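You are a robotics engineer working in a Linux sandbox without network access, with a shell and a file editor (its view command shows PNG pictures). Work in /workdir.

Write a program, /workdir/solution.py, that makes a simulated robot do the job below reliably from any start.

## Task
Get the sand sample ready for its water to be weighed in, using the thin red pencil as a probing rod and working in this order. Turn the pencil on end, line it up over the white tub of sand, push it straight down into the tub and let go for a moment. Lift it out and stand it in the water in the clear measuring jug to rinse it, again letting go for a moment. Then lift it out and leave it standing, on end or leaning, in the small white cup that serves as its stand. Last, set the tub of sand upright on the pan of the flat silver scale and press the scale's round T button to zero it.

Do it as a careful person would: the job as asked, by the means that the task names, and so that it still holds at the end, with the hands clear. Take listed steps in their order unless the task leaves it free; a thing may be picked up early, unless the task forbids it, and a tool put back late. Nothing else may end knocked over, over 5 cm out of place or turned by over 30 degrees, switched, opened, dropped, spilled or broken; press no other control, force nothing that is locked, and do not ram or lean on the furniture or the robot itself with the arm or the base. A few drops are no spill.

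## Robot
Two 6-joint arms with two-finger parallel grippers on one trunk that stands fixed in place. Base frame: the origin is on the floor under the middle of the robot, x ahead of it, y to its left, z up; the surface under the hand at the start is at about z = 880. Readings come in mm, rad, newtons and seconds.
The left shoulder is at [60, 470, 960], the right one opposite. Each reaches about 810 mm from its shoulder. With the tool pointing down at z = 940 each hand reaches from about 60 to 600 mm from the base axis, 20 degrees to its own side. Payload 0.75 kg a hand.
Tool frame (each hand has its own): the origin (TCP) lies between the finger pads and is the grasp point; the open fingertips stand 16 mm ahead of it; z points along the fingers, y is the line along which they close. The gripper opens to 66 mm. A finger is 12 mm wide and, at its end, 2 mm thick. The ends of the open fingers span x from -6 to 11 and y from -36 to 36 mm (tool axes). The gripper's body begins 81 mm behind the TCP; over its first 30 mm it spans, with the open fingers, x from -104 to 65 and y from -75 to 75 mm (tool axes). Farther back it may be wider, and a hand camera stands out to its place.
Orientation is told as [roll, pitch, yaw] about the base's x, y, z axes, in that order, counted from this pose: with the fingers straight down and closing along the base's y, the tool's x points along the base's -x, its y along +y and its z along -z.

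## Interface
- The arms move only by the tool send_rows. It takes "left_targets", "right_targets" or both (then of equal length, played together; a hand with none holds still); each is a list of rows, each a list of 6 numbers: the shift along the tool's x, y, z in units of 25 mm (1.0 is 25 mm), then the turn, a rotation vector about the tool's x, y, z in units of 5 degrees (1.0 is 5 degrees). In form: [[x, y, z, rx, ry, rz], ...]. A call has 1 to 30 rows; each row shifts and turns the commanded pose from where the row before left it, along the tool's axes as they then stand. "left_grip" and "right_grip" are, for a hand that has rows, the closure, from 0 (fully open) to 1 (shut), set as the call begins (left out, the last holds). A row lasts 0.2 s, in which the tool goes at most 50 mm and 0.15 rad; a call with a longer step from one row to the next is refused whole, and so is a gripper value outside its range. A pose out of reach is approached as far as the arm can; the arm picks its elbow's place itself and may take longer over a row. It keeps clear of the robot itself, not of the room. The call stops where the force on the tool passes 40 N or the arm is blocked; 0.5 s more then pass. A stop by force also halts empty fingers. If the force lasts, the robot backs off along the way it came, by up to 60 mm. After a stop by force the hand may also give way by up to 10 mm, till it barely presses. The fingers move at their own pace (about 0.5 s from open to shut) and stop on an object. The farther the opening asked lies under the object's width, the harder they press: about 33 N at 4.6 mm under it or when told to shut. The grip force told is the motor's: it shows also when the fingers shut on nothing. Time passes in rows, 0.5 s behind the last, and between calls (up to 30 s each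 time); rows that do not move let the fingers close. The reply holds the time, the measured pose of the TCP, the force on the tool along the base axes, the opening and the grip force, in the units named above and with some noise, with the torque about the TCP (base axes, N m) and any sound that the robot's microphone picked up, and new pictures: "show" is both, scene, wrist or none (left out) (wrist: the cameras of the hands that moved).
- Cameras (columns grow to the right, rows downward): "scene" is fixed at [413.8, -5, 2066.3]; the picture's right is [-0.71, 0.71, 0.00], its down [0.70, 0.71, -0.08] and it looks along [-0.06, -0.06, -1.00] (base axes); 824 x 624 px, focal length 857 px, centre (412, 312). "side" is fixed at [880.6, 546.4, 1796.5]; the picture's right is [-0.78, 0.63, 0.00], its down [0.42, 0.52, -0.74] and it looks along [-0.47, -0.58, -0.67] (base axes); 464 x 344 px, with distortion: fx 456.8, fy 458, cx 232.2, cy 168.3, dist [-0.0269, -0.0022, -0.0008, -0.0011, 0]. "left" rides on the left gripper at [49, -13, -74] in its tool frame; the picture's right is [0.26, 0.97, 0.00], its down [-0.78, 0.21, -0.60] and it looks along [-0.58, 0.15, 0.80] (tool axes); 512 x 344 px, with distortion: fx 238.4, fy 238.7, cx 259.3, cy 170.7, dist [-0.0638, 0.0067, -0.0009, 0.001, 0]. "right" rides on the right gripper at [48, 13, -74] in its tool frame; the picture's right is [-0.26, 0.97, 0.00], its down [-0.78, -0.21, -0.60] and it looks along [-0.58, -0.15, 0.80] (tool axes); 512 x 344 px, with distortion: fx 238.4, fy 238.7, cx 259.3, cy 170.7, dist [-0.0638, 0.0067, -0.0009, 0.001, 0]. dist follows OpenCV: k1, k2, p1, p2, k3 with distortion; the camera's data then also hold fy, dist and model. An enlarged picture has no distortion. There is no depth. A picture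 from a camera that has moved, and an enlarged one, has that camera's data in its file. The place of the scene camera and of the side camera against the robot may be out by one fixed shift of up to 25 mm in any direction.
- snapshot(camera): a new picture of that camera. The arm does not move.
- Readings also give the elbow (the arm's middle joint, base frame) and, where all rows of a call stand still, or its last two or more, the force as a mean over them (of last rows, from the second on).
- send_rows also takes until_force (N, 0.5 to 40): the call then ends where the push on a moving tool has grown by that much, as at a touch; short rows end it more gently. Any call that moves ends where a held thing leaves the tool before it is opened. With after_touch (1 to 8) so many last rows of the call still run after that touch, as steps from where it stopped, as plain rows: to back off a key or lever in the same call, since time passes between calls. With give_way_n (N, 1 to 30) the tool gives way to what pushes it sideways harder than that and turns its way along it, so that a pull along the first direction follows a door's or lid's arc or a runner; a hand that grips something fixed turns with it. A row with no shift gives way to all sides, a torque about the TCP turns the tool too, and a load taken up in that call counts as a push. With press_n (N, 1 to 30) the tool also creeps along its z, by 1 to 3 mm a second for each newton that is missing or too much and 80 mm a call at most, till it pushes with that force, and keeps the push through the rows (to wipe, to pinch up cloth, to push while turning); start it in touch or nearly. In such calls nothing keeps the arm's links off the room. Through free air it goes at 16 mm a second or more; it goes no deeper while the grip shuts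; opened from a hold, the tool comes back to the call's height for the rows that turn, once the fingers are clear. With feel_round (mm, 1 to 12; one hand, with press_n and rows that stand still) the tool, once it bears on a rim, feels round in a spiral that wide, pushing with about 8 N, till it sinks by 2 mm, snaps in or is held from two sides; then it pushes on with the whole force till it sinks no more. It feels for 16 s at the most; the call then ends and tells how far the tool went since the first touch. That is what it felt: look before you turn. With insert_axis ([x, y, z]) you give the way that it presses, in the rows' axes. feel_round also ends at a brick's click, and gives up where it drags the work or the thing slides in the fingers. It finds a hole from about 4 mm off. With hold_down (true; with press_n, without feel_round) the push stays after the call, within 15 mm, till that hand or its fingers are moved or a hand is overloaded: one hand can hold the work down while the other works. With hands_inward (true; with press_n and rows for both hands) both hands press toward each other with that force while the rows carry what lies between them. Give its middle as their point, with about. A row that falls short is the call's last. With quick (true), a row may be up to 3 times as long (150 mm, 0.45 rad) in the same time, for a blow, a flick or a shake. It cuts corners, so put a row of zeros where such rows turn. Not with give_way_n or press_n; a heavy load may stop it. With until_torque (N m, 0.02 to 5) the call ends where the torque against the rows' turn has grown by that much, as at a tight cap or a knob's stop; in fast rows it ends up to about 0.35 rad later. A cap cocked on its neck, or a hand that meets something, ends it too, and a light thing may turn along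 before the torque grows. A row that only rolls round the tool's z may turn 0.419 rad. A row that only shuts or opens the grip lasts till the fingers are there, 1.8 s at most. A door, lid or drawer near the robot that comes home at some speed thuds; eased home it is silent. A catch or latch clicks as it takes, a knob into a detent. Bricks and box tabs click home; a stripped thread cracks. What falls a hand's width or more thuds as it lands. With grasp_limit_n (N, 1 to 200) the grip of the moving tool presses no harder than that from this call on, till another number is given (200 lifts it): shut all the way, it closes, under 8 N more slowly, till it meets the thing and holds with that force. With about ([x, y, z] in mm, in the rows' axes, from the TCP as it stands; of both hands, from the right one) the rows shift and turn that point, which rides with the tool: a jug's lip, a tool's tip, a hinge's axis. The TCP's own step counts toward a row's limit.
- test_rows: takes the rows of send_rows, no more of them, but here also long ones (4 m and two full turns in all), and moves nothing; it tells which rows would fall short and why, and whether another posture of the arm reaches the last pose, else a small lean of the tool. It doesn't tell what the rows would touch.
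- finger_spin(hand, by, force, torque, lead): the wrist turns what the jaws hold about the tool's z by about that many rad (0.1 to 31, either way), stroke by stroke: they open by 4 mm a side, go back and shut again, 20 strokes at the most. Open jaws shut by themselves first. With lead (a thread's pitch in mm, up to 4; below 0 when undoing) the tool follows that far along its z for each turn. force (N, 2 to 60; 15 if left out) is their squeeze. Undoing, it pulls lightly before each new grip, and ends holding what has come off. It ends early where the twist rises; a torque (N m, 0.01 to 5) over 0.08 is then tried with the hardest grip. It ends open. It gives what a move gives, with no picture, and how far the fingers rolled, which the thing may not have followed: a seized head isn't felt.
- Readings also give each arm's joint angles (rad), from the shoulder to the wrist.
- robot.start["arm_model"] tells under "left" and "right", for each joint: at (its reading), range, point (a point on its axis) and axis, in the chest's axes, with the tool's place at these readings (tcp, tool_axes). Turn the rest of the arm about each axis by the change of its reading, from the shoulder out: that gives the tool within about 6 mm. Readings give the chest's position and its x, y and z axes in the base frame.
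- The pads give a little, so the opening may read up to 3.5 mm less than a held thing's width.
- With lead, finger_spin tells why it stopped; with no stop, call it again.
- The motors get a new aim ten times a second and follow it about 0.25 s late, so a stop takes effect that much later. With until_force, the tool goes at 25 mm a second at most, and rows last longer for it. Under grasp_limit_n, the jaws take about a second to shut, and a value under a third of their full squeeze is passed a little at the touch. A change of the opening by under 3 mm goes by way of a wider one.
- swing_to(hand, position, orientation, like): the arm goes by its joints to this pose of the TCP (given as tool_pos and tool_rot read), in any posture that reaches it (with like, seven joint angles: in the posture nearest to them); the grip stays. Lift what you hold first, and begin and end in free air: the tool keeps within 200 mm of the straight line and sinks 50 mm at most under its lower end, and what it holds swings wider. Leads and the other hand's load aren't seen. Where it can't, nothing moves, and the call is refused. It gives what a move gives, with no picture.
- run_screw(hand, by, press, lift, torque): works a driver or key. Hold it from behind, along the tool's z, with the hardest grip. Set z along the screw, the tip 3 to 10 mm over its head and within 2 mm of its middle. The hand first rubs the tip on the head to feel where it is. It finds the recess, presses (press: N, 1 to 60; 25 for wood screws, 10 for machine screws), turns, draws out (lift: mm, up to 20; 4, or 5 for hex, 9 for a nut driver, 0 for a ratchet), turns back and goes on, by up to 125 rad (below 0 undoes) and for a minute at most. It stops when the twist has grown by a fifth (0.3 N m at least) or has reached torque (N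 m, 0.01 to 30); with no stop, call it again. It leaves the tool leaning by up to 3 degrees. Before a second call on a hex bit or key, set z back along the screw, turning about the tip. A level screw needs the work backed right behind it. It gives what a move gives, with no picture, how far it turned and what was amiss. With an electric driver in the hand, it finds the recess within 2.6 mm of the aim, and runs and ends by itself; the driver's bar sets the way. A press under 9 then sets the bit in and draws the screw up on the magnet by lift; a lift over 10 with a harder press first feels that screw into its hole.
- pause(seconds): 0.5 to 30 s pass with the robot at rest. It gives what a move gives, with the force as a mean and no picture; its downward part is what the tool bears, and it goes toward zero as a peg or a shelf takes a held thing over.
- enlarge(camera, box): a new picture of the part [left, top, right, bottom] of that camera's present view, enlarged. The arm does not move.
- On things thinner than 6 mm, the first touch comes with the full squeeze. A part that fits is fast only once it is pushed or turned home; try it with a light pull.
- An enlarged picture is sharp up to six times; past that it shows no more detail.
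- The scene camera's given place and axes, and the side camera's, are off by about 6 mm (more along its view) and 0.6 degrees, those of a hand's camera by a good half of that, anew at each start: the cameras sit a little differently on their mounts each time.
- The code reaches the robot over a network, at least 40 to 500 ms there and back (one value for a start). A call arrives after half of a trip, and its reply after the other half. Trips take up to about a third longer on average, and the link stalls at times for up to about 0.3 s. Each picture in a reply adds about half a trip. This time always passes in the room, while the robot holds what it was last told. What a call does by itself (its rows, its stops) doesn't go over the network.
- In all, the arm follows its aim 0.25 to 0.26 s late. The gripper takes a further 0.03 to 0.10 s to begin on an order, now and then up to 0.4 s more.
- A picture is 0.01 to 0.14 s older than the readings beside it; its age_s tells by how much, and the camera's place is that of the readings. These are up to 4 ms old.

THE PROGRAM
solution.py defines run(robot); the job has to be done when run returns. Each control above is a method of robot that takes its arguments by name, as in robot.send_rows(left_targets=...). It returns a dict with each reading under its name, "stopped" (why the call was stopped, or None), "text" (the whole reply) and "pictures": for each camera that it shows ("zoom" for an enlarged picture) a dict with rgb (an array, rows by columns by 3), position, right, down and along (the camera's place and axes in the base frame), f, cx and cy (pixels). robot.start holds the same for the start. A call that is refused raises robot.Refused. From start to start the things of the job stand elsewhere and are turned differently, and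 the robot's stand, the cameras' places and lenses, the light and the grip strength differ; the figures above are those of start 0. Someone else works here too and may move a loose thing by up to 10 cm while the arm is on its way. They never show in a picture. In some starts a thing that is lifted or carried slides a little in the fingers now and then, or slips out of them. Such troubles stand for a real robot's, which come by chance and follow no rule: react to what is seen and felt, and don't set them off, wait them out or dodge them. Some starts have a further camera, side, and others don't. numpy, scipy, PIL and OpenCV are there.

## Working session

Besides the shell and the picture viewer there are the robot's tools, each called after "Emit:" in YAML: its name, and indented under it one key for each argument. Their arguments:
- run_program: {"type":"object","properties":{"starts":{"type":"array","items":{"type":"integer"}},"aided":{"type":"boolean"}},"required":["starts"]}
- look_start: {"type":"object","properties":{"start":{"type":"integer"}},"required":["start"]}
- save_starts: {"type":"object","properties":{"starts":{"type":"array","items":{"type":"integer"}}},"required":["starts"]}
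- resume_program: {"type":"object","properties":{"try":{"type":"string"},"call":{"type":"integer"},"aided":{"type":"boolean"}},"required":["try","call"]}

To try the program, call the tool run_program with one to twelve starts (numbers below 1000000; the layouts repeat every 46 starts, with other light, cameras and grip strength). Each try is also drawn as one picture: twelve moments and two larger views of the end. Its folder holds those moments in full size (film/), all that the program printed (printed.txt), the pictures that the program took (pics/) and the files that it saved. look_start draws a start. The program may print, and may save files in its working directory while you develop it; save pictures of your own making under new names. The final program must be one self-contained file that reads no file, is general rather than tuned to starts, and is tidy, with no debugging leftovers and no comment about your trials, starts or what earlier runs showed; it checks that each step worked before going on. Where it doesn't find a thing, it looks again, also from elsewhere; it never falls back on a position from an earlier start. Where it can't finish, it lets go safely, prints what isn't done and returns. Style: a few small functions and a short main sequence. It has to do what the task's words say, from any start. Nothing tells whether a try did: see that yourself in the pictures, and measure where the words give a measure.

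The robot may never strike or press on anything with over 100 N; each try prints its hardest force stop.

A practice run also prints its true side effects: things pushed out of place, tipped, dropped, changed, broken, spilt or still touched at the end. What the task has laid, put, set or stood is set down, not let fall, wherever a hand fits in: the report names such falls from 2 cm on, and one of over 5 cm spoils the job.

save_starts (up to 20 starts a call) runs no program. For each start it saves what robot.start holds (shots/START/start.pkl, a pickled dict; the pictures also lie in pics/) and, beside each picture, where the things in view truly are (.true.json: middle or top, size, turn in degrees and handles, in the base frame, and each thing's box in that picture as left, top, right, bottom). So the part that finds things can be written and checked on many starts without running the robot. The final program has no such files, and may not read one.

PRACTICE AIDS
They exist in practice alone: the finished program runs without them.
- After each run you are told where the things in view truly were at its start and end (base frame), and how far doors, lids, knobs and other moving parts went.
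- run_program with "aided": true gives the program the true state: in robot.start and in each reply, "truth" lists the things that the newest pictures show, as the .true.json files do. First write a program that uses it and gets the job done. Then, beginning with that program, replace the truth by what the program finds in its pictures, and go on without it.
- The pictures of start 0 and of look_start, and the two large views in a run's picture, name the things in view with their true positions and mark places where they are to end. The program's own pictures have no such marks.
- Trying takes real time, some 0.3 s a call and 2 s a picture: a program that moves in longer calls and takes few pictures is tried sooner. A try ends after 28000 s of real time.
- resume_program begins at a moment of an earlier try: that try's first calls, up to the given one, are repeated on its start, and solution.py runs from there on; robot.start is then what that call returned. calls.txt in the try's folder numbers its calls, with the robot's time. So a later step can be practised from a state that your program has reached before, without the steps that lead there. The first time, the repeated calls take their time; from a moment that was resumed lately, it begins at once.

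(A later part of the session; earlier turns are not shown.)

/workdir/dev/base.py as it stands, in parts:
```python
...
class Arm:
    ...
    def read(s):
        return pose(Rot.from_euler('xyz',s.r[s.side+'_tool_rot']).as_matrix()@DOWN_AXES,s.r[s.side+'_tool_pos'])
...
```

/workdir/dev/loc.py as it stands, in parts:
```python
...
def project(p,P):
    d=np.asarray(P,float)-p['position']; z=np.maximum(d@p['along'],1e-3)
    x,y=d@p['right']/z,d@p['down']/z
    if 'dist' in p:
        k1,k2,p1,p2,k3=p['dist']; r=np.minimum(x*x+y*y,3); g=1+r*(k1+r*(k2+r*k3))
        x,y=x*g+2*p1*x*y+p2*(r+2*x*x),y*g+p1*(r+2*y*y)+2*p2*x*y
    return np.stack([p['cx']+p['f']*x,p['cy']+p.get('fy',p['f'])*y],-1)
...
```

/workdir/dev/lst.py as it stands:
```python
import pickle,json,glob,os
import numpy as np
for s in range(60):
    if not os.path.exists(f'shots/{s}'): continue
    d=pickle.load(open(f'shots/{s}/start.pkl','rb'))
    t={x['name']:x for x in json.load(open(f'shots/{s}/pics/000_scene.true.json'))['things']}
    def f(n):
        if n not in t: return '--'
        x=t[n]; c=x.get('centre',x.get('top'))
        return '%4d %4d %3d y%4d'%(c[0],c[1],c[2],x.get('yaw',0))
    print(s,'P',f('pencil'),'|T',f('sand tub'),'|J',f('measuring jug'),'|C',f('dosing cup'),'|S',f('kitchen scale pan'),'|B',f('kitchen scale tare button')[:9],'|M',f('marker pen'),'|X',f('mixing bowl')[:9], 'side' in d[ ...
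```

```bash
cd /workdir; cat dev/loc.py; python3 dev/lst.py | head -60
```

```text
from scipy.optimize import least_squares
np.set_printoptions(suppress=True,precision=1,linewidth=160)
def project(p,P):
    d=np.asarray(P,float)-p['position']; z=np.maximum(d@p['along'],1e-3)
    x,y=d@p['right']/z,d@p['down']/z
    if 'dist' in p:
        k1,k2,p1,p2,k3=p['dist']; r=np.minimum(x*x+y*y,3); g=1+r*(k1+r*(k2+r*k3))
        x,y=x*g+2*p1*x*y+p2*(r+2*x*x),y*g+p1*(r+2*y*y)+2*p2*x*y
    return np.stack([p['cx']+p['f']*x,p['cy']+p.get('fy',p['f'])*y],-1)
def warp(p,P,im=None):
    u=np.clip(project(p,P),-1e4,1e4).astype(np.float32)-0.5
    return cv2.remap(p['rgb'] if im is None else im,u[...,0],u[...,1],cv2.INTER_LINEAR)
gx,gy=np.meshgrid(np.arange(150,900.),np.arange(-450,550.))
G=np.dstack([gx,gy,gx*0+880])
def wood(im):
    f=im.astype(np.float32)+1
    return (f[...,0]>f[...,2]*0.98)&(f[...,0]<f[...,1]*1.35)&(f.mean(-1)>70)
def detail(im):
    g=np.log(im.astype(np.float32).mean(-1)+5); m=cv2.erode(wood(im).astype(np.uint8),np.ones((5,5))).astype(np.float32)
    b=lambda s:cv2.GaussianBlur(g*m,(0,0),s)/(cv2.GaussianBlur(m,(0,0),s)+1e-4)
    return np.clip((b(1.2)-b(5))*m,-.06,.06),m
def moved(p,x,c):
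    R=turn(x[3:]/200); q=dict(p)
    for k in('right','down','along'): q[k]=R@p[k]
    q['position']=c+R@(p['position']-c)+x[:3]; return q
def locate(p,M,c):
    x=np.zeros(6)
    for S,W in((40,24),(12,20),(5,16)):
        q=moved(p,x,c); D,m=detail(warp(q,G)); A=[];B=[]
        near=np.linalg.norm(G-q['position'],axis=-1)<520
        for i in range(70,D.shape[0]-70,22):
            for j in range(70,D.shape[1]-70,22):
                if not near[i,j] or m[i-W:i+W,j-W:j+W].mean()<.7: continue
                r=cv2.matchTemplate(M[i-W-S:i+W+S,j-W-S:j+W+S],D[i-W:i+W,j-W:j+W],cv2.TM_CCOEFF_NORMED)
                _,v,_,(a,b)=cv2.minMaxLoc(r)
                if v<.4 or not(0<a<2*S and 0<b<2*S): continue
                sub=lambda l,m_,r_:0.5*(l-r_)/(l-2*m_+r_)
                A.append(G[i,j]); B.append(G[i,j]+[a-S+sub(*r[b,a-1:a+2]),b-S+sub(*r[b-1:b+2,a]),0])
        if len(A)<6: return None
        u=project(q,np.array(A)); B=np.array(B)
        for sc in(10,3,1): x=least_squares(lambda x:np.r_[(project(moved(p,x,c),B)-u).ravel(),x*0.02],x,loss='cauchy',f_scale=sc).x
        e=np.linalg.norm(project(moved(p,x,c),B)-u,axis=1)
    return x,len(e),(e<1.5).sum(),np.median(e)

OUT=open('out.txt','w')
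def say(*a): print(*a,file=OUT,flush=True)
class Hand(Arm):
    def look(s):
        s.send([s.cmd]*2,show='wrist'); T=s.read
        o=locate(s.r['pictures'][s.side],s.M,T[:3,3])
        if o is None or o[2]<15: say('no fix',o); return
        x=o[0]; s.dp=x[:3]-s.shift; s.dR=T[:3,:3].T@turn(x[3:]/200)@T[:3,:3]
        say('fix',s.dp,np.degrees(rotvec(s.dR)),o[2])
def setup(robot,side):
    A=Hand(robot,side); t=tru(robot.start)
    Zs=[robot.enlarge(camera='scene',box=b)['pictures']['zoom'] for b in([0,0,420,318],[404,0,824,318],[0,306,420,624],[404,306,824,624])]
    im=np.max([warp(z,G) for z in Zs],0); A.M,_=detail(im)
    b=np.array(t['kitchen scale tare button']['centre'])+[0,0,2]
    gx,gy=np.meshgrid(np.arange(-45,46.),np.arange(-45,46.)); P=b+np.dstack([gx,gy,gx*0])
    g=warp(robot.start['pictures']['scene'],P).mean(-1).astype(np.float32)
    k=np.hypot(gx,gy)[30:61,30:61]; k=(k>9).astype(np.float32)
    _,_,_,l=cv2.minMaxLoc(cv2.matchTemplate(g,k,cv2.TM_CCOEFF_NORMED)); A.shift=np.array([l[0]-30,l[1]-30,0.]); say('shift',A.shift)
    return A,t
def pen(r,tag=''):
    p=tru(r).get('pencil')
    say(tag,r['clock'],p and (p['centre'],p['yaw'],p['tilt'],p['foot_top_z']),r['left_gripper_width'])
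def hold(A,tip,d,az,alpha,g):
    f=level(az); n=unit(f-d*(f@d)); z=d*np.cos(alpha)+n*np.sin(alpha)
    return pose(axes(z,-d),tip-d*g)

def pick(A,t,al,g):
    p=t['pencil']; d=level(np.radians(p['yaw'])); tip=np.array(p['centre'])+d*86
    z=d*np.cos(al)-UP*np.sin(al); R=axes(z,-d); low=R@[11 if al<1.57 else 0,0,16]
    T=pose(R,tip-d*g-R@[2,0,10]); T[2,3]=880-low[2]
    A.swing(shifted(T,UP*130)); A.look(); A.grip(30,n=1); A.go(shifted(T,UP*25)); A.look(); A.line(shifted(T,-UP*5),mm=5)
    say('touch',A.true[:3,3]-T[:3,3],A.r['left_wrist_force'])
    A.ease(); say('ease',A.true[:3,3]-T[:3,3],A.r['left_wrist_force'])
    A.grip(0,show='wrist'); pen(A.r,'gripped'); H=A.true
    A.line(shifted(A.aim,UP*200),show='both'); pen(A.r,'lifted')
    tip=H[:3,:3].T@(tip-H[:3,3]); d=H[:3,:3].T@d; say('in hand',tip,d*100); tip[1]=d[1]=0
    return tip,unit(d)
def carry(held,tip,d,az):
    t,e=held; f=level(az); R=axes(d,f)@axes(e,Z).T
    return pose(R,tip-R@t)
0 P  292   98 884 y  -2 |T  336 -154 923 y-163 |J  506  158 952 y-153 |C  630  -70 923 y  71 |S  664 -230 898 y -90 |B  559 -295 |M  366 -330 889 y -90 |X  640  360 True
1 P  401  220 884 y  76 |T  422  -81 923 y -57 |J  615  214 952 y  -4 |C  565   56 923 y  68 |S  678 -147 898 y -90 |B  573 -212 |M  380 -247 889 y -90 |X  690  410 True
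2 P  241   87 884 y  96 |T  330  -50 923 y -90 |J  580  221 952 y  31 |C  514   67 923 y -96 |S  538 -130 898 y -90 |B  433 -195 |M  240 -230 889 y -90 |X  640  460 True
3 P  317  217 884 y -85 |T  320  -28 923 y   3 |J  583  249 952 y-166 |C  535   27 923 y-102 |S  556 -130 898 y -90 |B  451 -195 |M  258 -230 889 y -90 |X  640  460 True
4 P  332   13 884 y-107 |T  449   10 923 y 171 |J  608  216 952 y-175 |C  578   62 923 y-179 |S  647 -180 898 y -90 |B  542 -245 |M  349 -280 889 y -90 |X  690  410 True
5 P  312  153 884 y-101 |T  340 -101 923 y-109 |J  569  200 952 y-163 |C  451   30 923 y -90 |S  589 -180 898 y -90 |B  484 -245 |M  291 -280 889 y -90 |X  690  410 True
6 P  425  145 884 y -44 |T  446  -11 923 y-110 |J  570  290 952 y-179 |C  674   99 923 y  16 |S  678  -83 898 y -90 |B  573 -148 |M  380 -183 889 y -90 |X -- True
7 P  318  260 884 y-122 |T  356  105 923 y-171 |J  613  278 952 y-168 |C  614  112 923 y 133 |S  643  -80 898 y -90 |B  538 -145 |M  345 -180 889 y -90 |X  690  510 True
8 P  391  273 884 y-137 |T  293  -39 923 y -91 |J  610  144 952 y-123 |C  441   80 923 y -90 |S  579 -130 898 y -90 |B  474 -195 |M  281 -230 889 y -90 |X  640  460 True
9 P  468  108 884 y 173 |T  287   -8 923 y  58 |J  693  214 952 y -19 |C  513  219 923 y-155 |S  628  -81 898 y -90 |B  523 -146 |M  330 -181 889 y -90 |X -- True
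10 P  332  189 884 y 136 |T  328  -89 923 y 100 |J  621  137 952 y-114 |C  455   30 923 y -90 |S  593 -180 898 y -90 |B  488 -245 |M  295 -280 889 y -90 |X  690  410 True
11 P  294  156 884 y-156 |T  320  -60 923 y -97 |J  557  249 952 y -35 |C  516   44 923 y  31 |S  577 -130 898 y -90 |B  472 -195 |M  279 -230 889 y -90 |X  640  460 True
12 P  339   -9 884 y  24 |T  417 -129 923 y  93 |J  660  163 952 y 174 |C  488   16 923 y -75 |S  667 -180 898 y -90 |B  562 -245 |M  369 -280 889 y -90 |X  640  410 True
13 P  300  233 884 y  35 |T  410  -47 923 y -89 |J  543  234 952 y -14 |C  587   96 923 y 118 |S  628  -96 898 y -90 |B  523 -161 |M  330 -196 889 y -90 |X  640  460 True
14 P  309   19 884 y -70 |T  341 -152 923 y-164 |J  621  176 952 y   7 |C  607  -26 923 y-102 |S  628 -216 898 y -90 |B  523 -281 |M  330 -316 889 y -90 |X  640  410 True
15 P  294  217 884 y  72 |T  289   -8 923 y -29 |J  526  213 952 y -63 |C  489   22 923 y-104 |S  572 -130 898 y -90 |B  467 -195 |M  274 -230 889 y -90 |X  640  460 True
16 P  344  105 884 y  41 |T  334  -44 923 y  89 |J  523  247 952 y  88 |C  508   41 923 y 104 |S  549 -130 898 y -90 |B  444 -195 |M  251 -230 889 y -90 |X  640  460 True
17 P  313  100 884 y   6 |T  311  -50 923 y  73 |J  571  261 952 y 168 |C  526   83 923 y -16 |S  597 -130 898 y -90 |B  492 -195 |M  299 -230 889 y -90 |X  640  460 True
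18 P  287   71 884 y-135 |T  322 -101 923 y-154 |J  606  235 952 y-160 |C  490   48 923 y -90 |S  628 -162 898 y -90 |B  523 -227 |M  330 -262 889 y -90 |X  640  460 True
19 P  318  208 884 y -12 |T  393   18 923 y -52 |J  651  318 952 y-180 |C  501  186 923 y -58 |S  674  -80 898 y -90 |B  569 -145 |M  376 -180 889 y -90 |X  640  510 True
20 P  331  108 884 y  71 |T  351  -98 923 y 145 |J  543  203 952 y-143 |C  452   30 923 y -90 |S  590 -180 898 y -90 |B  485 -245 |M  292 -280 889 y -90 |X  690  410 True
21 P  424  182 884 y 160 |T  364 -118 923 y  26 |J  657  137 952 y-106 |C  575  -17 923 y 158 |S  628 -192 898 y -90 |B  523 -257 |M  330 -292 889 y -90 |X  640  360 True
22 P  366  250 884 y  97 |T  456  -62 923 y 164 |J  695  179 952 y-179 |C  637   52 923 y 103 |S  678 -138 898 y -90 |B  573 -203 |M  380 -238 889 y -90 |X  690  410 True
23 P  275  329 884 y  72 |T  316   33 923 y  16 |J  617  267 952 y-176 |C  563  126 923 y  89 |S  628  -39 898 y -90 |B  523 -104 |M  330 -139 889 y -90 |X  640  510 True
24 P  385   75 884 y 165 |T  303  -67 923 y 128 |J  700  168 952 y  -3 |C  536  107 923 y  34 |S  628 -155 898 y -90 |B  523 -220 |M  330 -255 889 y -90 |X  640  460 True
25 P  295  211 884 y 139 |T  306 -107 923 y  -2 |J  578  203 952 y-153 |C  537   48 923 y 121 |S  595 -180 898 y -90 |B  490 -245 |M  297 -280 889 y -90 |X  640  410 True
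26 P  383  186 884 y  69 |T  392  -69 923 y  92 |J  683  214 952 y  42 |C  521   80 923 y -90 |S  659 -130 898 y -90 |B  554 -195 |M  361 -230 889 y -90 |X -- True
27 P  332  113 884 y-117 |T  365  -55 923 y-180 |J  576  151 952 y  -3 |C  545   29 923 y-162 |S  594 -130 898 y -90 |B  489 -195 |M  296 -230 889 y -90 |X  640  460 True
28 P  315  191 884 y  92 |T  419   25 923 y -36 |J  684  170 952 y -63 |C  538  167 923 y -78 |S  678  -92 898 y -90 |B  573 -157 |M  380 -192 889 y -90 |X  690  460 True
29 P  324  209 884 y -77 |T  391  -66 923 y -95 |J  636  222 952 y -88 |C  584   48 923 y-125 |S  607 -130 898 y -90 |B  502 -195 |M  309 -230 889 y -90 |X  690  460 True
30 P  292   27 884 y 157 |T  346 -183 923 y  -4 |J  487   98 952 y-179 |C  639  -62 923 y 134 |S  664 -230 898 y -90 |B  559 -295 |M  366 -330 889 y -90 |X  640  360 True
31 P  308  242 884 y 120 |T  355  -35 923 y -97 |J  588  203 952 y-124 |C  498   41 923 y 170 |S  566 -130 898 y -90 |B  461 -195 |M  268 -230 889 y -90 |X  640  460 True
32 P  310  161 884 y -88 |T  330  -76 923 y  90 |J  565  223 952 y-109 |C  508   34 923 y  88 |S  543 -130 898 y -90 |B  438 -195 |M  245 -230 889 y -90 |X  640  460 True
33 P  368  183 884 y  88 |T  373 -108 923 y  -5 |J  538  201 952 y 104 |C  634    8 923 y  14 |S  626 -180 898 y -90 |B  521 -245 |M  328 -280 889 y -90 |X  690  410 True
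34 P  321  102 884 y  61 |T  323 -115 923 y 115 |J  604  121 952 y  43 |C  450   30 923 y -90 |S  588 -180 898 y -90 |B  483 -245 |M  290 -280 889 y -90 |X  640  410 True
35 P  371  163 884 y -96 |T  300 -109 923 y -25 |J  583  133 952 y  88 |C  612  -41 923 y -92 |S  628 -188 898 y -90 |B  523 -253 |M  330 -288 889 y -90 |X  640  360 True
36 P  334  253 884 y-121 |T  330  -20 923 y   0 |J  538  232 952 y 144 |C  515   61 923 y 156 |S  565 -130 898 y -90 |B  460 -195 |M  267 -230 889 y -90 |X  640  460 True
37 P  387  273 884 y   9 |T  337  -45 923 y  12 |J  580  228 952 y -77 |C  581   51 923 y  46 |S  597 -130 898 y -90 |B  492 -195 |M  299 -230 889 y -90 |X  690  460 True
38 P  406    7 884 y-109 |T  450 -169 923 y -69 |J  705  134 952 y-114 |C  638  -23 923 y  81 |S  680 -230 898 y -90 |B  575 -295 |M  382 -330 889 y -90 |X  640  360 True
39 P  301   91 884 y-101 |T  331 -117 923 y-168 |J  597  172 952 y-165 |C  566   -1 923 y -49 |S  571 -180 898 y -90 |B  466 -245 |M  273 -280 889 y -90 |X  640  410 True
40 P  299  197 884 y -61 |T  418  -15 923 y-141 |J  561  280 952 y -47 |C  576   74 923 y 161 |S  666  -80 898 y -90 |B  561 -145 |M  368 -180 889 y -90 |X -- True
41 P  418  267 884 y-129 |T  465  -18 923 y 103 |J  634  265 952 y  -1 |C  499  113 923 y-166 |S  687  -80 898 y -90 |B  582 -145 |M  389 -180 889 y -90 |X  640  510 True
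42 P  276  216 884 y-111 |T  312  -79 923 y  -3 |J  582  229 952 y   4 |C  492   16 923 y   1 |S  574 -180 898 y -90 |B  469 -245 |M  276 -280 889 y -90 |X  640  410 True
43 P  369  100 884 y-167 |T  403  -70 923 y 105 |J  558  178 952 y  68 |C  564   14 923 y -11 |S  628 -180 898 y -90 |B  523 -245 |M  330 -280 889 y -90 |X  690  410 True
44 P  301  170 884 y  87 |T  339  -76 923 y-175 |J  568  259 952 y  88 |C  606   69 923 y 103 |S  631 -130 898 y -90 |B  526 -195 |M  333 -230 889 y -90 |X  690  460 True
45 P  418  218 884 y  77 |T  346    6 923 y 122 |J  639   73 952 y -90 |C  496   30 923 y -90 |S  634 -180 898 y -90 |B  529 -245 |M  336 -280 889 y -90 |X  690  410 True
46 P  292   98 884 y  -2 |T  336 -154 923 y-163 |J  506  158 952 y-153 |C  630  -70 923 y  71 |S  664 -230 898 y -90 |B  559 -295 |M  366 -330 889 y -90 |X  640  360 True
47 P  401  220 884 y  76 |T  422  -81 923 y -57 |J  615  214 952 y  -4 |C  565   56 923 y  68 |S  678 -147 898 y -90 |B  573 -212 |M  380 -247 889 y -90 |X  690  410 True
48 P  241   87 884 y  96 |T  330  -50 923 y -90 |J  580  221 952 y  31 |C  514   67 923 y -96 |S  538 -130 898 y -90 |B  433 -195 |M  240 -230 889 y -90 |X  640  460 True
49 P  317  217 884 y -85 |T  320  -28 923 y   3 |J  583  249 952 y-166 |C  535   27 923 y-102 |S  556 -130 898 y -90 |B  451 -195 |M  258 -230 889 y -90 |X  640  460 True
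50 P  332   13 884 y-107 |T  449   10 923 y 171 |J  608  216 952 y-175 |C  578   62 923 y-179 |S  647 -180 898 y -90 |B  542 -245 |M  349 -280 889 y -90 |X  690  410 True
51 P  312  153 884 y-101 |T  340 -101 923 y-109 |J  569  200 952 y-163 |C  451   30 923 y -90 |S  589 -180 898 y -90 |B  484 -245 |M  291 -280 889 y -90 |X  690  410 True
52 P  425  145 884 y -44 |T  446  -11 923 y-110 |J  570  290 952 y-179 |C  674   99 923 y  16 |S  678  -83 898 y -90 |B  573 -148 |M  380 -183 889 y -90 |X  690  460 True
53 P  318  260 884 y-122 |T  356  105 923 y-171 |J  613  278 952 y-168 |C  614  112 923 y 133 |S  643  -80 898 y -90 |B  538 -145 |M  345 -180 889 y -90 |X -- True
54 P  391  273 884 y-137 |T  293  -39 923 y -91 |J  610  144 952 y-123 |C  441   80 923 y -90 |S  579 -130 898 y -90 |B  474 -195 |M  281 -230 889 y -90 |X  640  460 True
55 P  468  108 884 y 173 |T  287   -8 923 y  58 |J  693  214 952 y -19 |C  513  219 923 y-155 |S  628  -81 898 y -90 |B  523 -146 |M  330 -181 889 y -90 |X  640  460 True
56 P  332  189 884 y 136 |T  328  -89 923 y 100 |J  621  137 952 y-114 |C  455   30 923 y -90 |S  593 -180 898 y -90 |B  488 -245 |M  295 -280 889 y -90 |X  690  410 True
57 P  294  156 884 y-156 |T  320  -60 923 y -97 |J  557  249 952 y -35 |C  516   44 923 y  31 |S  577 -130 898 y -90 |B  472 -195 |M  279 -230 889 y -90 |X  640  460 True
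58 P  339   -9 884 y  24 |T  417 -129 923 y  93 |J  660  163 952 y 174 |C  488   16 923 y -75 |S  667 -180 898 y -90 |B  562 -245 |M  369 -280 889 y -90 |X  640  410 True
59 P  300  233 884 y  35 |T  410  -47 923 y -89 |J  543  234 952 y -14 |C  587   96 923 y 118 |S  628  -96 898 y -90 |B  523 -161 |M  330 -196 889 y -90 |X  640  460 True
```

View /workdir/start0/pics/000_scene.png

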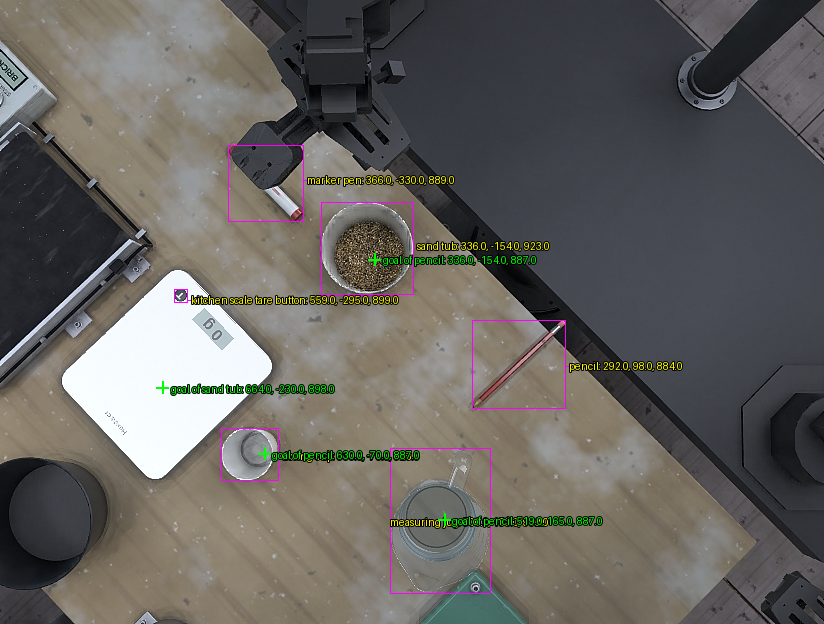

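```bash
cd /workdir; ls runs/012_start1 runs/012_start1/pics | head -60; cat dev/grid.py; cat dev/sil.py | head -40; python3 - <<'E'
import pickle
s=pickle.load(open('shots/0/start.pkl','rb'))
print(s.keys()); print({k:(v if k!='rgb' else v.shape) for k,v in s['pictures']['left'].items()})
E
cat shots/0/pics/000_scene.true.json | head -c 2500
```

```text
runs/012_start1:
calls.txt
film
film.png
out.txt
pics
printed.txt
solution.py

runs/012_start1/pics:
000_left.json
000_left.png
000_right.json
000_right.png
000_scene.json
000_scene.png
000_side.json
000_side.png
001_zoom.json
001_zoom.png
002_zoom.json
002_zoom.png
003_zoom.json
003_zoom.png
004_zoom.json
004_zoom.png
008_left.json
008_left.png
013_left.json
013_left.png
017_left.json
017_left.png
018_left.json
018_left.png
018_scene.json
018_scene.png
023_left.json
023_left.png
028_left.json
028_left.png
032_left.json
032_left.png
033_left.json
033_left.png
034_left.json
034_left.png
036_left.json
036_left.png
045_left.json
045_left.png
046_left.json
046_left.png
048_left.json
048_left.png
049_left.json
049_left.png
058_left.json
058_left.png
059_left.json
059_left.png
import sys,cv2,numpy as np
out,cols,w=sys.argv[1],int(sys.argv[2]),int(sys.argv[3])
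ims=[]
for f in sys.argv[4:]:
    im=cv2.imread(f); h=int(w*0.757); s=min(w/im.shape[1],h/im.shape[0])
    im=cv2.resize(im,None,fx=s,fy=s,interpolation=cv2.INTER_AREA if s<1 else cv2.INTER_CUBIC)
    c=np.zeros((h,w,3),np.uint8); c[:im.shape[0],:im.shape[1]]=im[:h,:w]
    p=f.split('/'); cv2.putText(c,(p[1][-9:]+' ' if len(p)>2 else '')+p[-1][:-4],(3,14),0,0.45,(0,255,255),1); ims.append(c)
while len(ims)%cols: ims.append(ims[0]*0)
cv2.imwrite(out,np.vstack([np.hstack(ims[i:i+cols]) for i in range(0,len(ims),cols)]))
import sys; sys.path.insert(0,'dev')
from loc0 import *
Zs=pickle.load(open(sys.argv[1],'rb')); out=[]
for k,(T,p) in enumerate(Zs):
    a,b=np.meshgrid(np.arange(-240,50,1/3),np.arange(-130,130,1/3)); ax=T[:3,1] if k==0 else T[:3,0]
    P=T[:3,3]+[4,-21,0]+a[...,None]*T[:3,2]+b[...,None]*ax
    im=(255*(warp(p,P)[...,::-1]/255.)**.6).astype(np.uint8).copy()
    for v in range(-240,50,20): cv2.line(im,((v+240)*3,0),((v+240)*3,780),(0,255,0) if v==0 else (0,160,160),1); cv2.putText(im,str(v),((v+240)*3,12),0,.4,(0,255,255))
    for v in range(-120,130,20): cv2.line(im,(0,(v+130)*3),(870,(v+130)*3),(0,255,0) if v==0 else (0,160,160),1); cv2.putText(im,str(v),(0,(v+130)*3),0,.4,(0,255,255))
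    out.append(im)
cv2.imwrite('dev/a.png',np.hstack(out))
dict_keys(['stopped', 'text', 'clock', 'left_tool_pos', 'left_tool_rot', 'left_wrist_force', 'left_wrist_torque', 'left_gripper_width', 'left_grip_force', 'left_joint angles', 'left_elbow', 'right_tool_pos', 'right_tool_rot', 'right_wrist_force', 'right_wrist_torque', 'right_gripper_width', 'right_grip_force', 'right_joint angles', 'right_elbow', 'chest position', 'chest axes', 'pictures', 'arm_model'])
{'position': array([ 252.7,  456.9, 1231.8]), 'right': array([-0.2558,  0.9667,  0.0037]), 'down': array([0.7795, 0.2039, 0.5925]), 'along': array([ 0.572 ,  0.1544, -0.8056]), 'f': 238.4, 'cx': 259.3, 'cy': 170.7, 'fy': 238.7, 'dist': array([-0.0638,  0.0067, -0.0009,  0.001 ,  0.    ]), 'model': 'radial', 'age_s': 0.036, 'rgb': (344, 512, 3)}
{"time_s": 0.0, "things": [{"name": "pencil", "centre": [292.0, 98.0, 884.0], "size": [172.0, 8.0, 8.0], "yaw": -2.0, "tilt": 9, "foot_top_z": [879.0, 888.0], "box": [472, 320, 565, 408]}, {"name": "sand tub", "centre": [336.0, -154.0, 923.0], "size": [120.0, 117.0, 85.0], "yaw": -163.0, "tilt": 0, "foot_top_z": [880.0, 965.0], "box": [321, 202, 413, 294]}, {"name": "measuring jug", "centre": [506.0, 158.0, 952.0], "size": [173.0, 120.0, 145.0], "yaw": -153.0, "tilt": 0, "foot_top_z": [880.0, 1025.0], "handles": [[434.0, 122.0, 960.0]], "box": [390, 448, 490, 593]}, {"name": "dosing cup", "centre": [630.0, -70.0, 923.0], "size": [66.0, 64.0, 85.0], "yaw": 71.0, "tilt": 0, "foot_top_z": [880.0, 965.0], "box": [221, 428, 278, 480]}, {"name": "kitchen scale pan", "top": [664.0, -230.0, 898.0], "size": [176.0, 150.0], "yaw": -90.0}, {"name": "kitchen scale tare button", "centre": [559.0, -295.0, 899.0], "handles": [[559.0, -295.0, 901.0]], "moves": "slides", "axis": [0.0, 0.0,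 -1.0], "now": -0.0, "shut_open": [0.0, 2.0], "box": [174, 289, 187, 302]}, {"name": "mixer switch", "centre": [566.0, 360.0, 1157.0], "handles": [[561.0, 360.0, 1157.0]], "moves": "turns", "axis": [1.0, 0.0, 0.0], "pivot": [575.0, 360.0, 1157.0], "now": -60.0, "shut_open": [-60.0, 60.0]}, {"name": "marker pen", "centre": [366.0, -330.0, 889.0], "size": [135.0, 20.0, 18.0], "yaw": -90.0, "tilt": 0, "foot_top_z": [880.0, 898.0], "box": [228, 145, 303, 221]}, {"name": "mixer paddle", "centre": [640.0, 360.0, 977.0], "moves": "turns", "axis": [0.0, 0.0, 1.0], "pivot": [640.0, 360.0, 1080.0], "now": -0.0, "shut_open": [0.0, 360.0]}, {"name": "mixing bowl", "centre": [640.0, 360.0, 965.0], "size": [188.0, 183.0, 125.0], "yaw": -90.0, "tilt": 0, "foot_top_z": [902.0, 1027.0]}, {"name": "mixer head", "centre": [725.0, 360.0, 1180.0], "handles": [[610.0, 360.0, 1275.0]], "moves": "slides", "axis": [0.0, 0.0, 1.0], "now": 0.0, "shut_open": [0.0, 170.0]}]}
```

```bash
cd /workdir; python3 dev/grid.py dev/a.png 3 560 runs/012_start1/pics/00{1,2,3,4}_zoom.png runs/012_start1/pics/0{08,17,28,33,36,46,49,59}_left.png
```

```text
(no output)
```

View /workdir/dev/a.png

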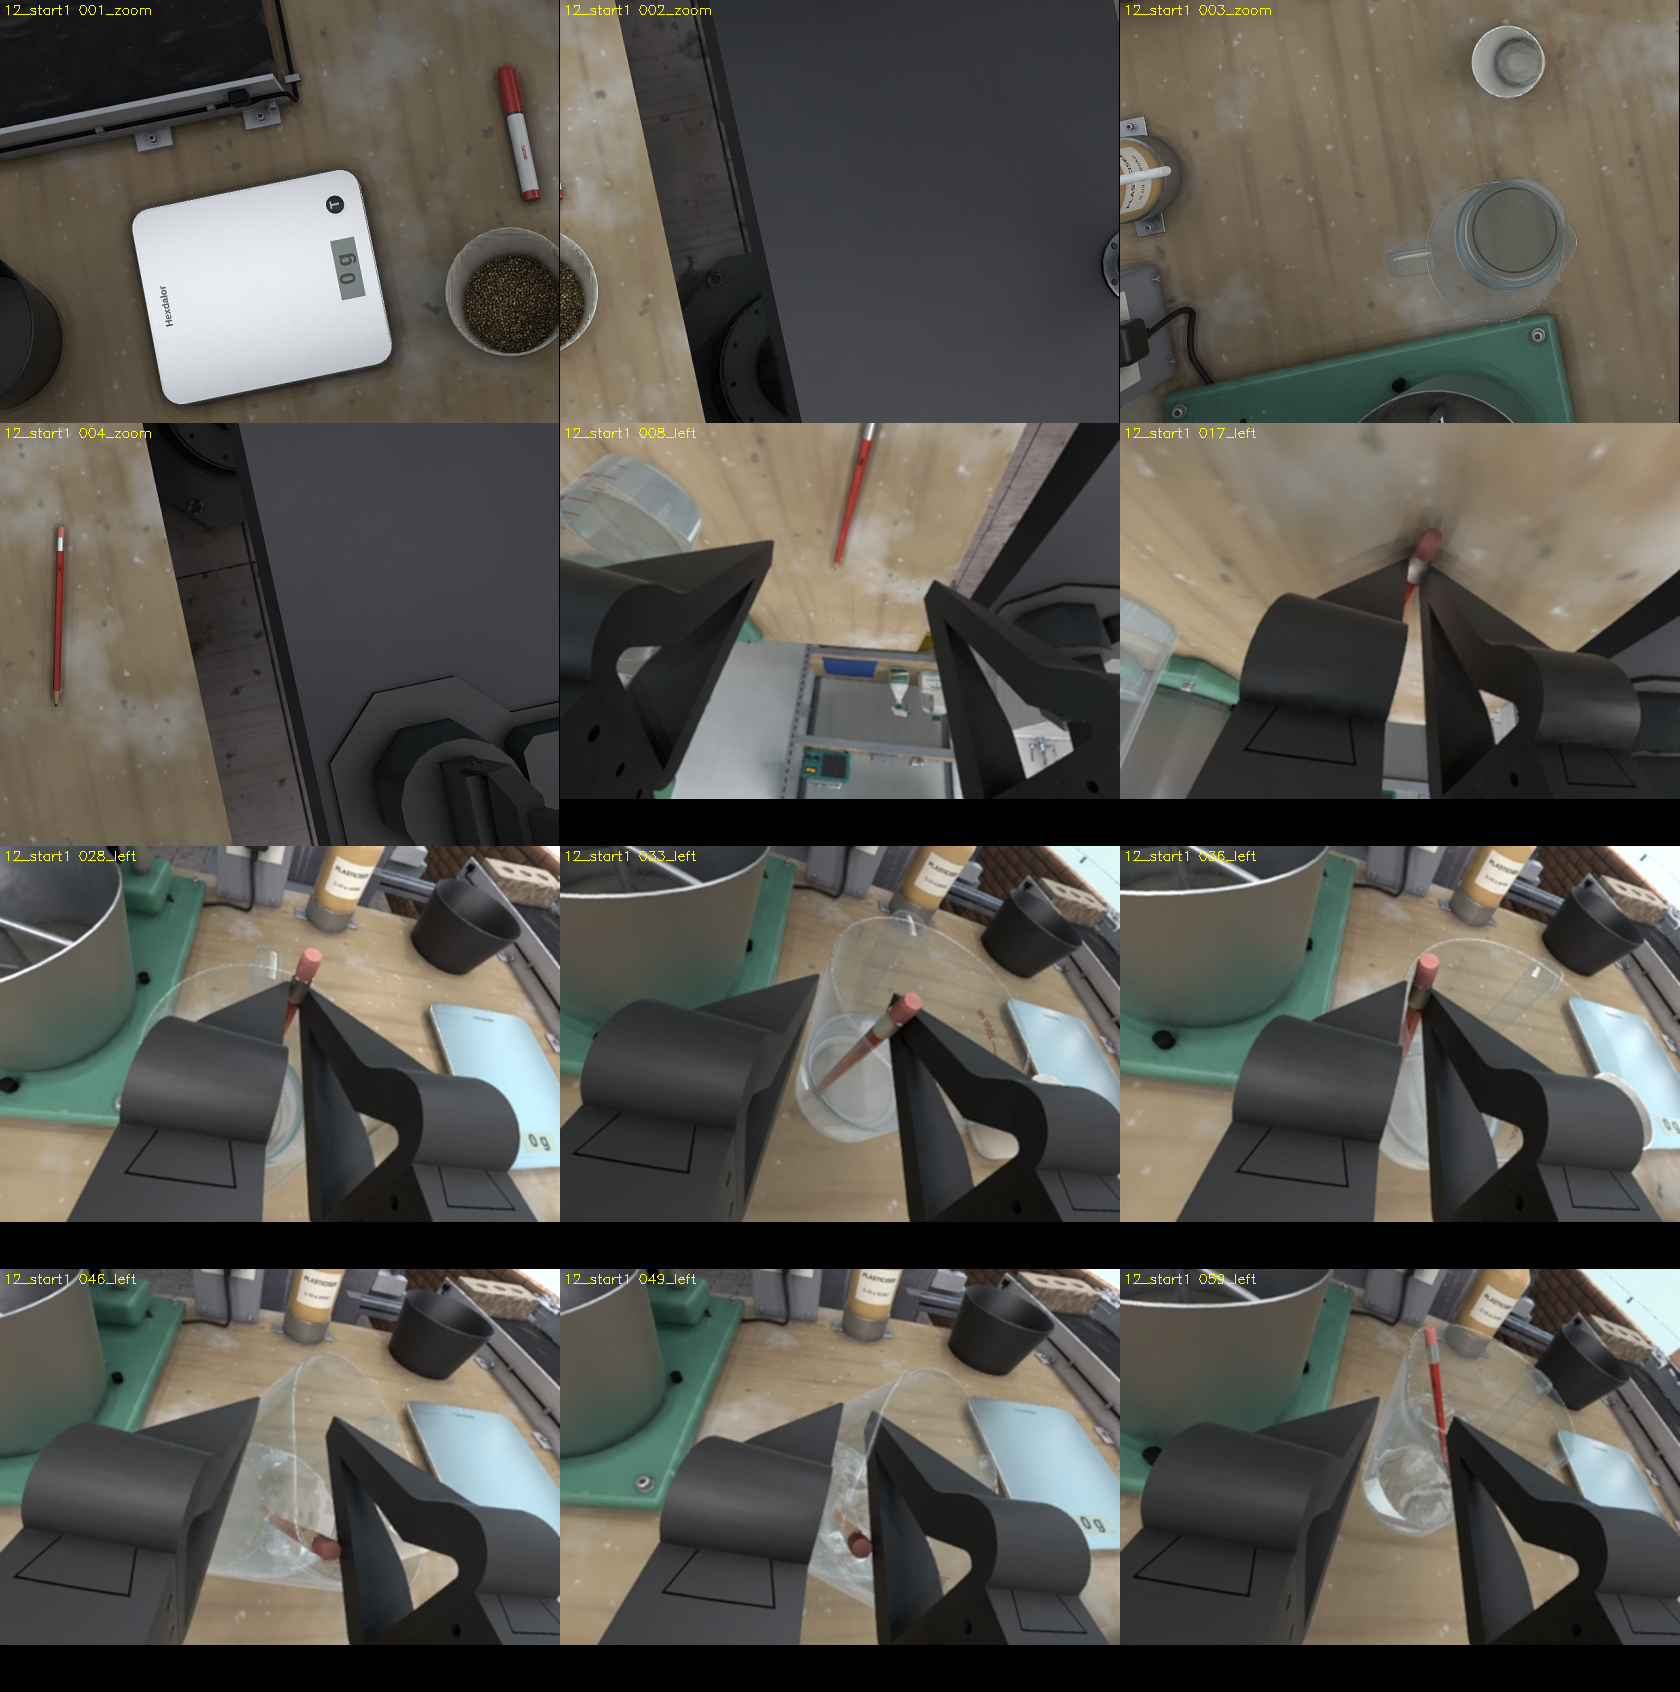

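```bash
cd /workdir; python3 - <<'E'
import pickle,numpy as np,cv2
from scipy.spatial.transform import Rotation as Rot
exec(open('dev/base.py').read()); exec(open('dev/loc.py').read().split("gx,gy=")[0])
out=[]
for n in range(12):
    s=pickle.load(open(f'shots/{n}/start.pkl','rb')); p=s['pictures']['left']
    R=Rot.from_euler('xyz',s['left_tool_rot']).as_matrix()@DOWN_AXES; t=np.array(s['left_tool_pos']); w=s['left_gripper_width']/2
    print(n,R.T@(p['position']-t),p['f'],p['cx'],p['cy'],w)
    im=cv2.resize((255*(p['rgb'][...,::-1]/255)**.6).astype(np.uint8),None,fx=2,fy=2,interpolation=cv2.INTER_CUBIC)
    for sg in(-1,1):
        pts=np.array([[x,sg*w,z] for x,z in[(11,8),(8.5,16),(-3.5,16),(-6,8)]])
        u=project(p,pts@R.T+t)*2
        cv2.polylines(im,[np.int32(u*16)],False,(0,255,0),1,cv2.LINE_AA,4)
    out.append(im[170:430,240:840])
cv2.imwrite('dev/a.png',np.vstack([np.hstack(out[i:i+3]) for i in range(0,12,3)]))
E
```

```text
0 [ 48.2 -12.7 -73.2] 238.4 259.3 170.7 33.05
1 [ 48.3 -12.9 -73.1] 238.4 259.3 170.7 33.15
2 [ 48.6 -12.7 -73.2] 238.4 259.3 170.7 33.1
3 [ 48.2 -13.1 -73. ] 238.4 259.3 170.7 33.0
4 [ 48.9 -13.2 -73.3] 238.4 259.3 170.7 33.05
5 [ 50.  -13.2 -72. ] 238.4 259.3 170.7 33.0
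6 [ 48.7 -12.8 -72.9] 238.4 259.3 170.7 33.05
7 [ 49.1 -12.5 -72.9] 238.4 259.3 170.7 33.05
8 [ 48.3 -12.8 -73.2] 238.4 259.3 170.7 32.95
9 [ 47.7 -12.6 -72.5] 238.4 259.3 170.7 32.95
10 [ 48.1 -12.7 -72.6] 238.4 259.3 170.7 33.05
11 [ 48.5 -13.2 -73.5] 238.4 259.3 170.7 33.1
```

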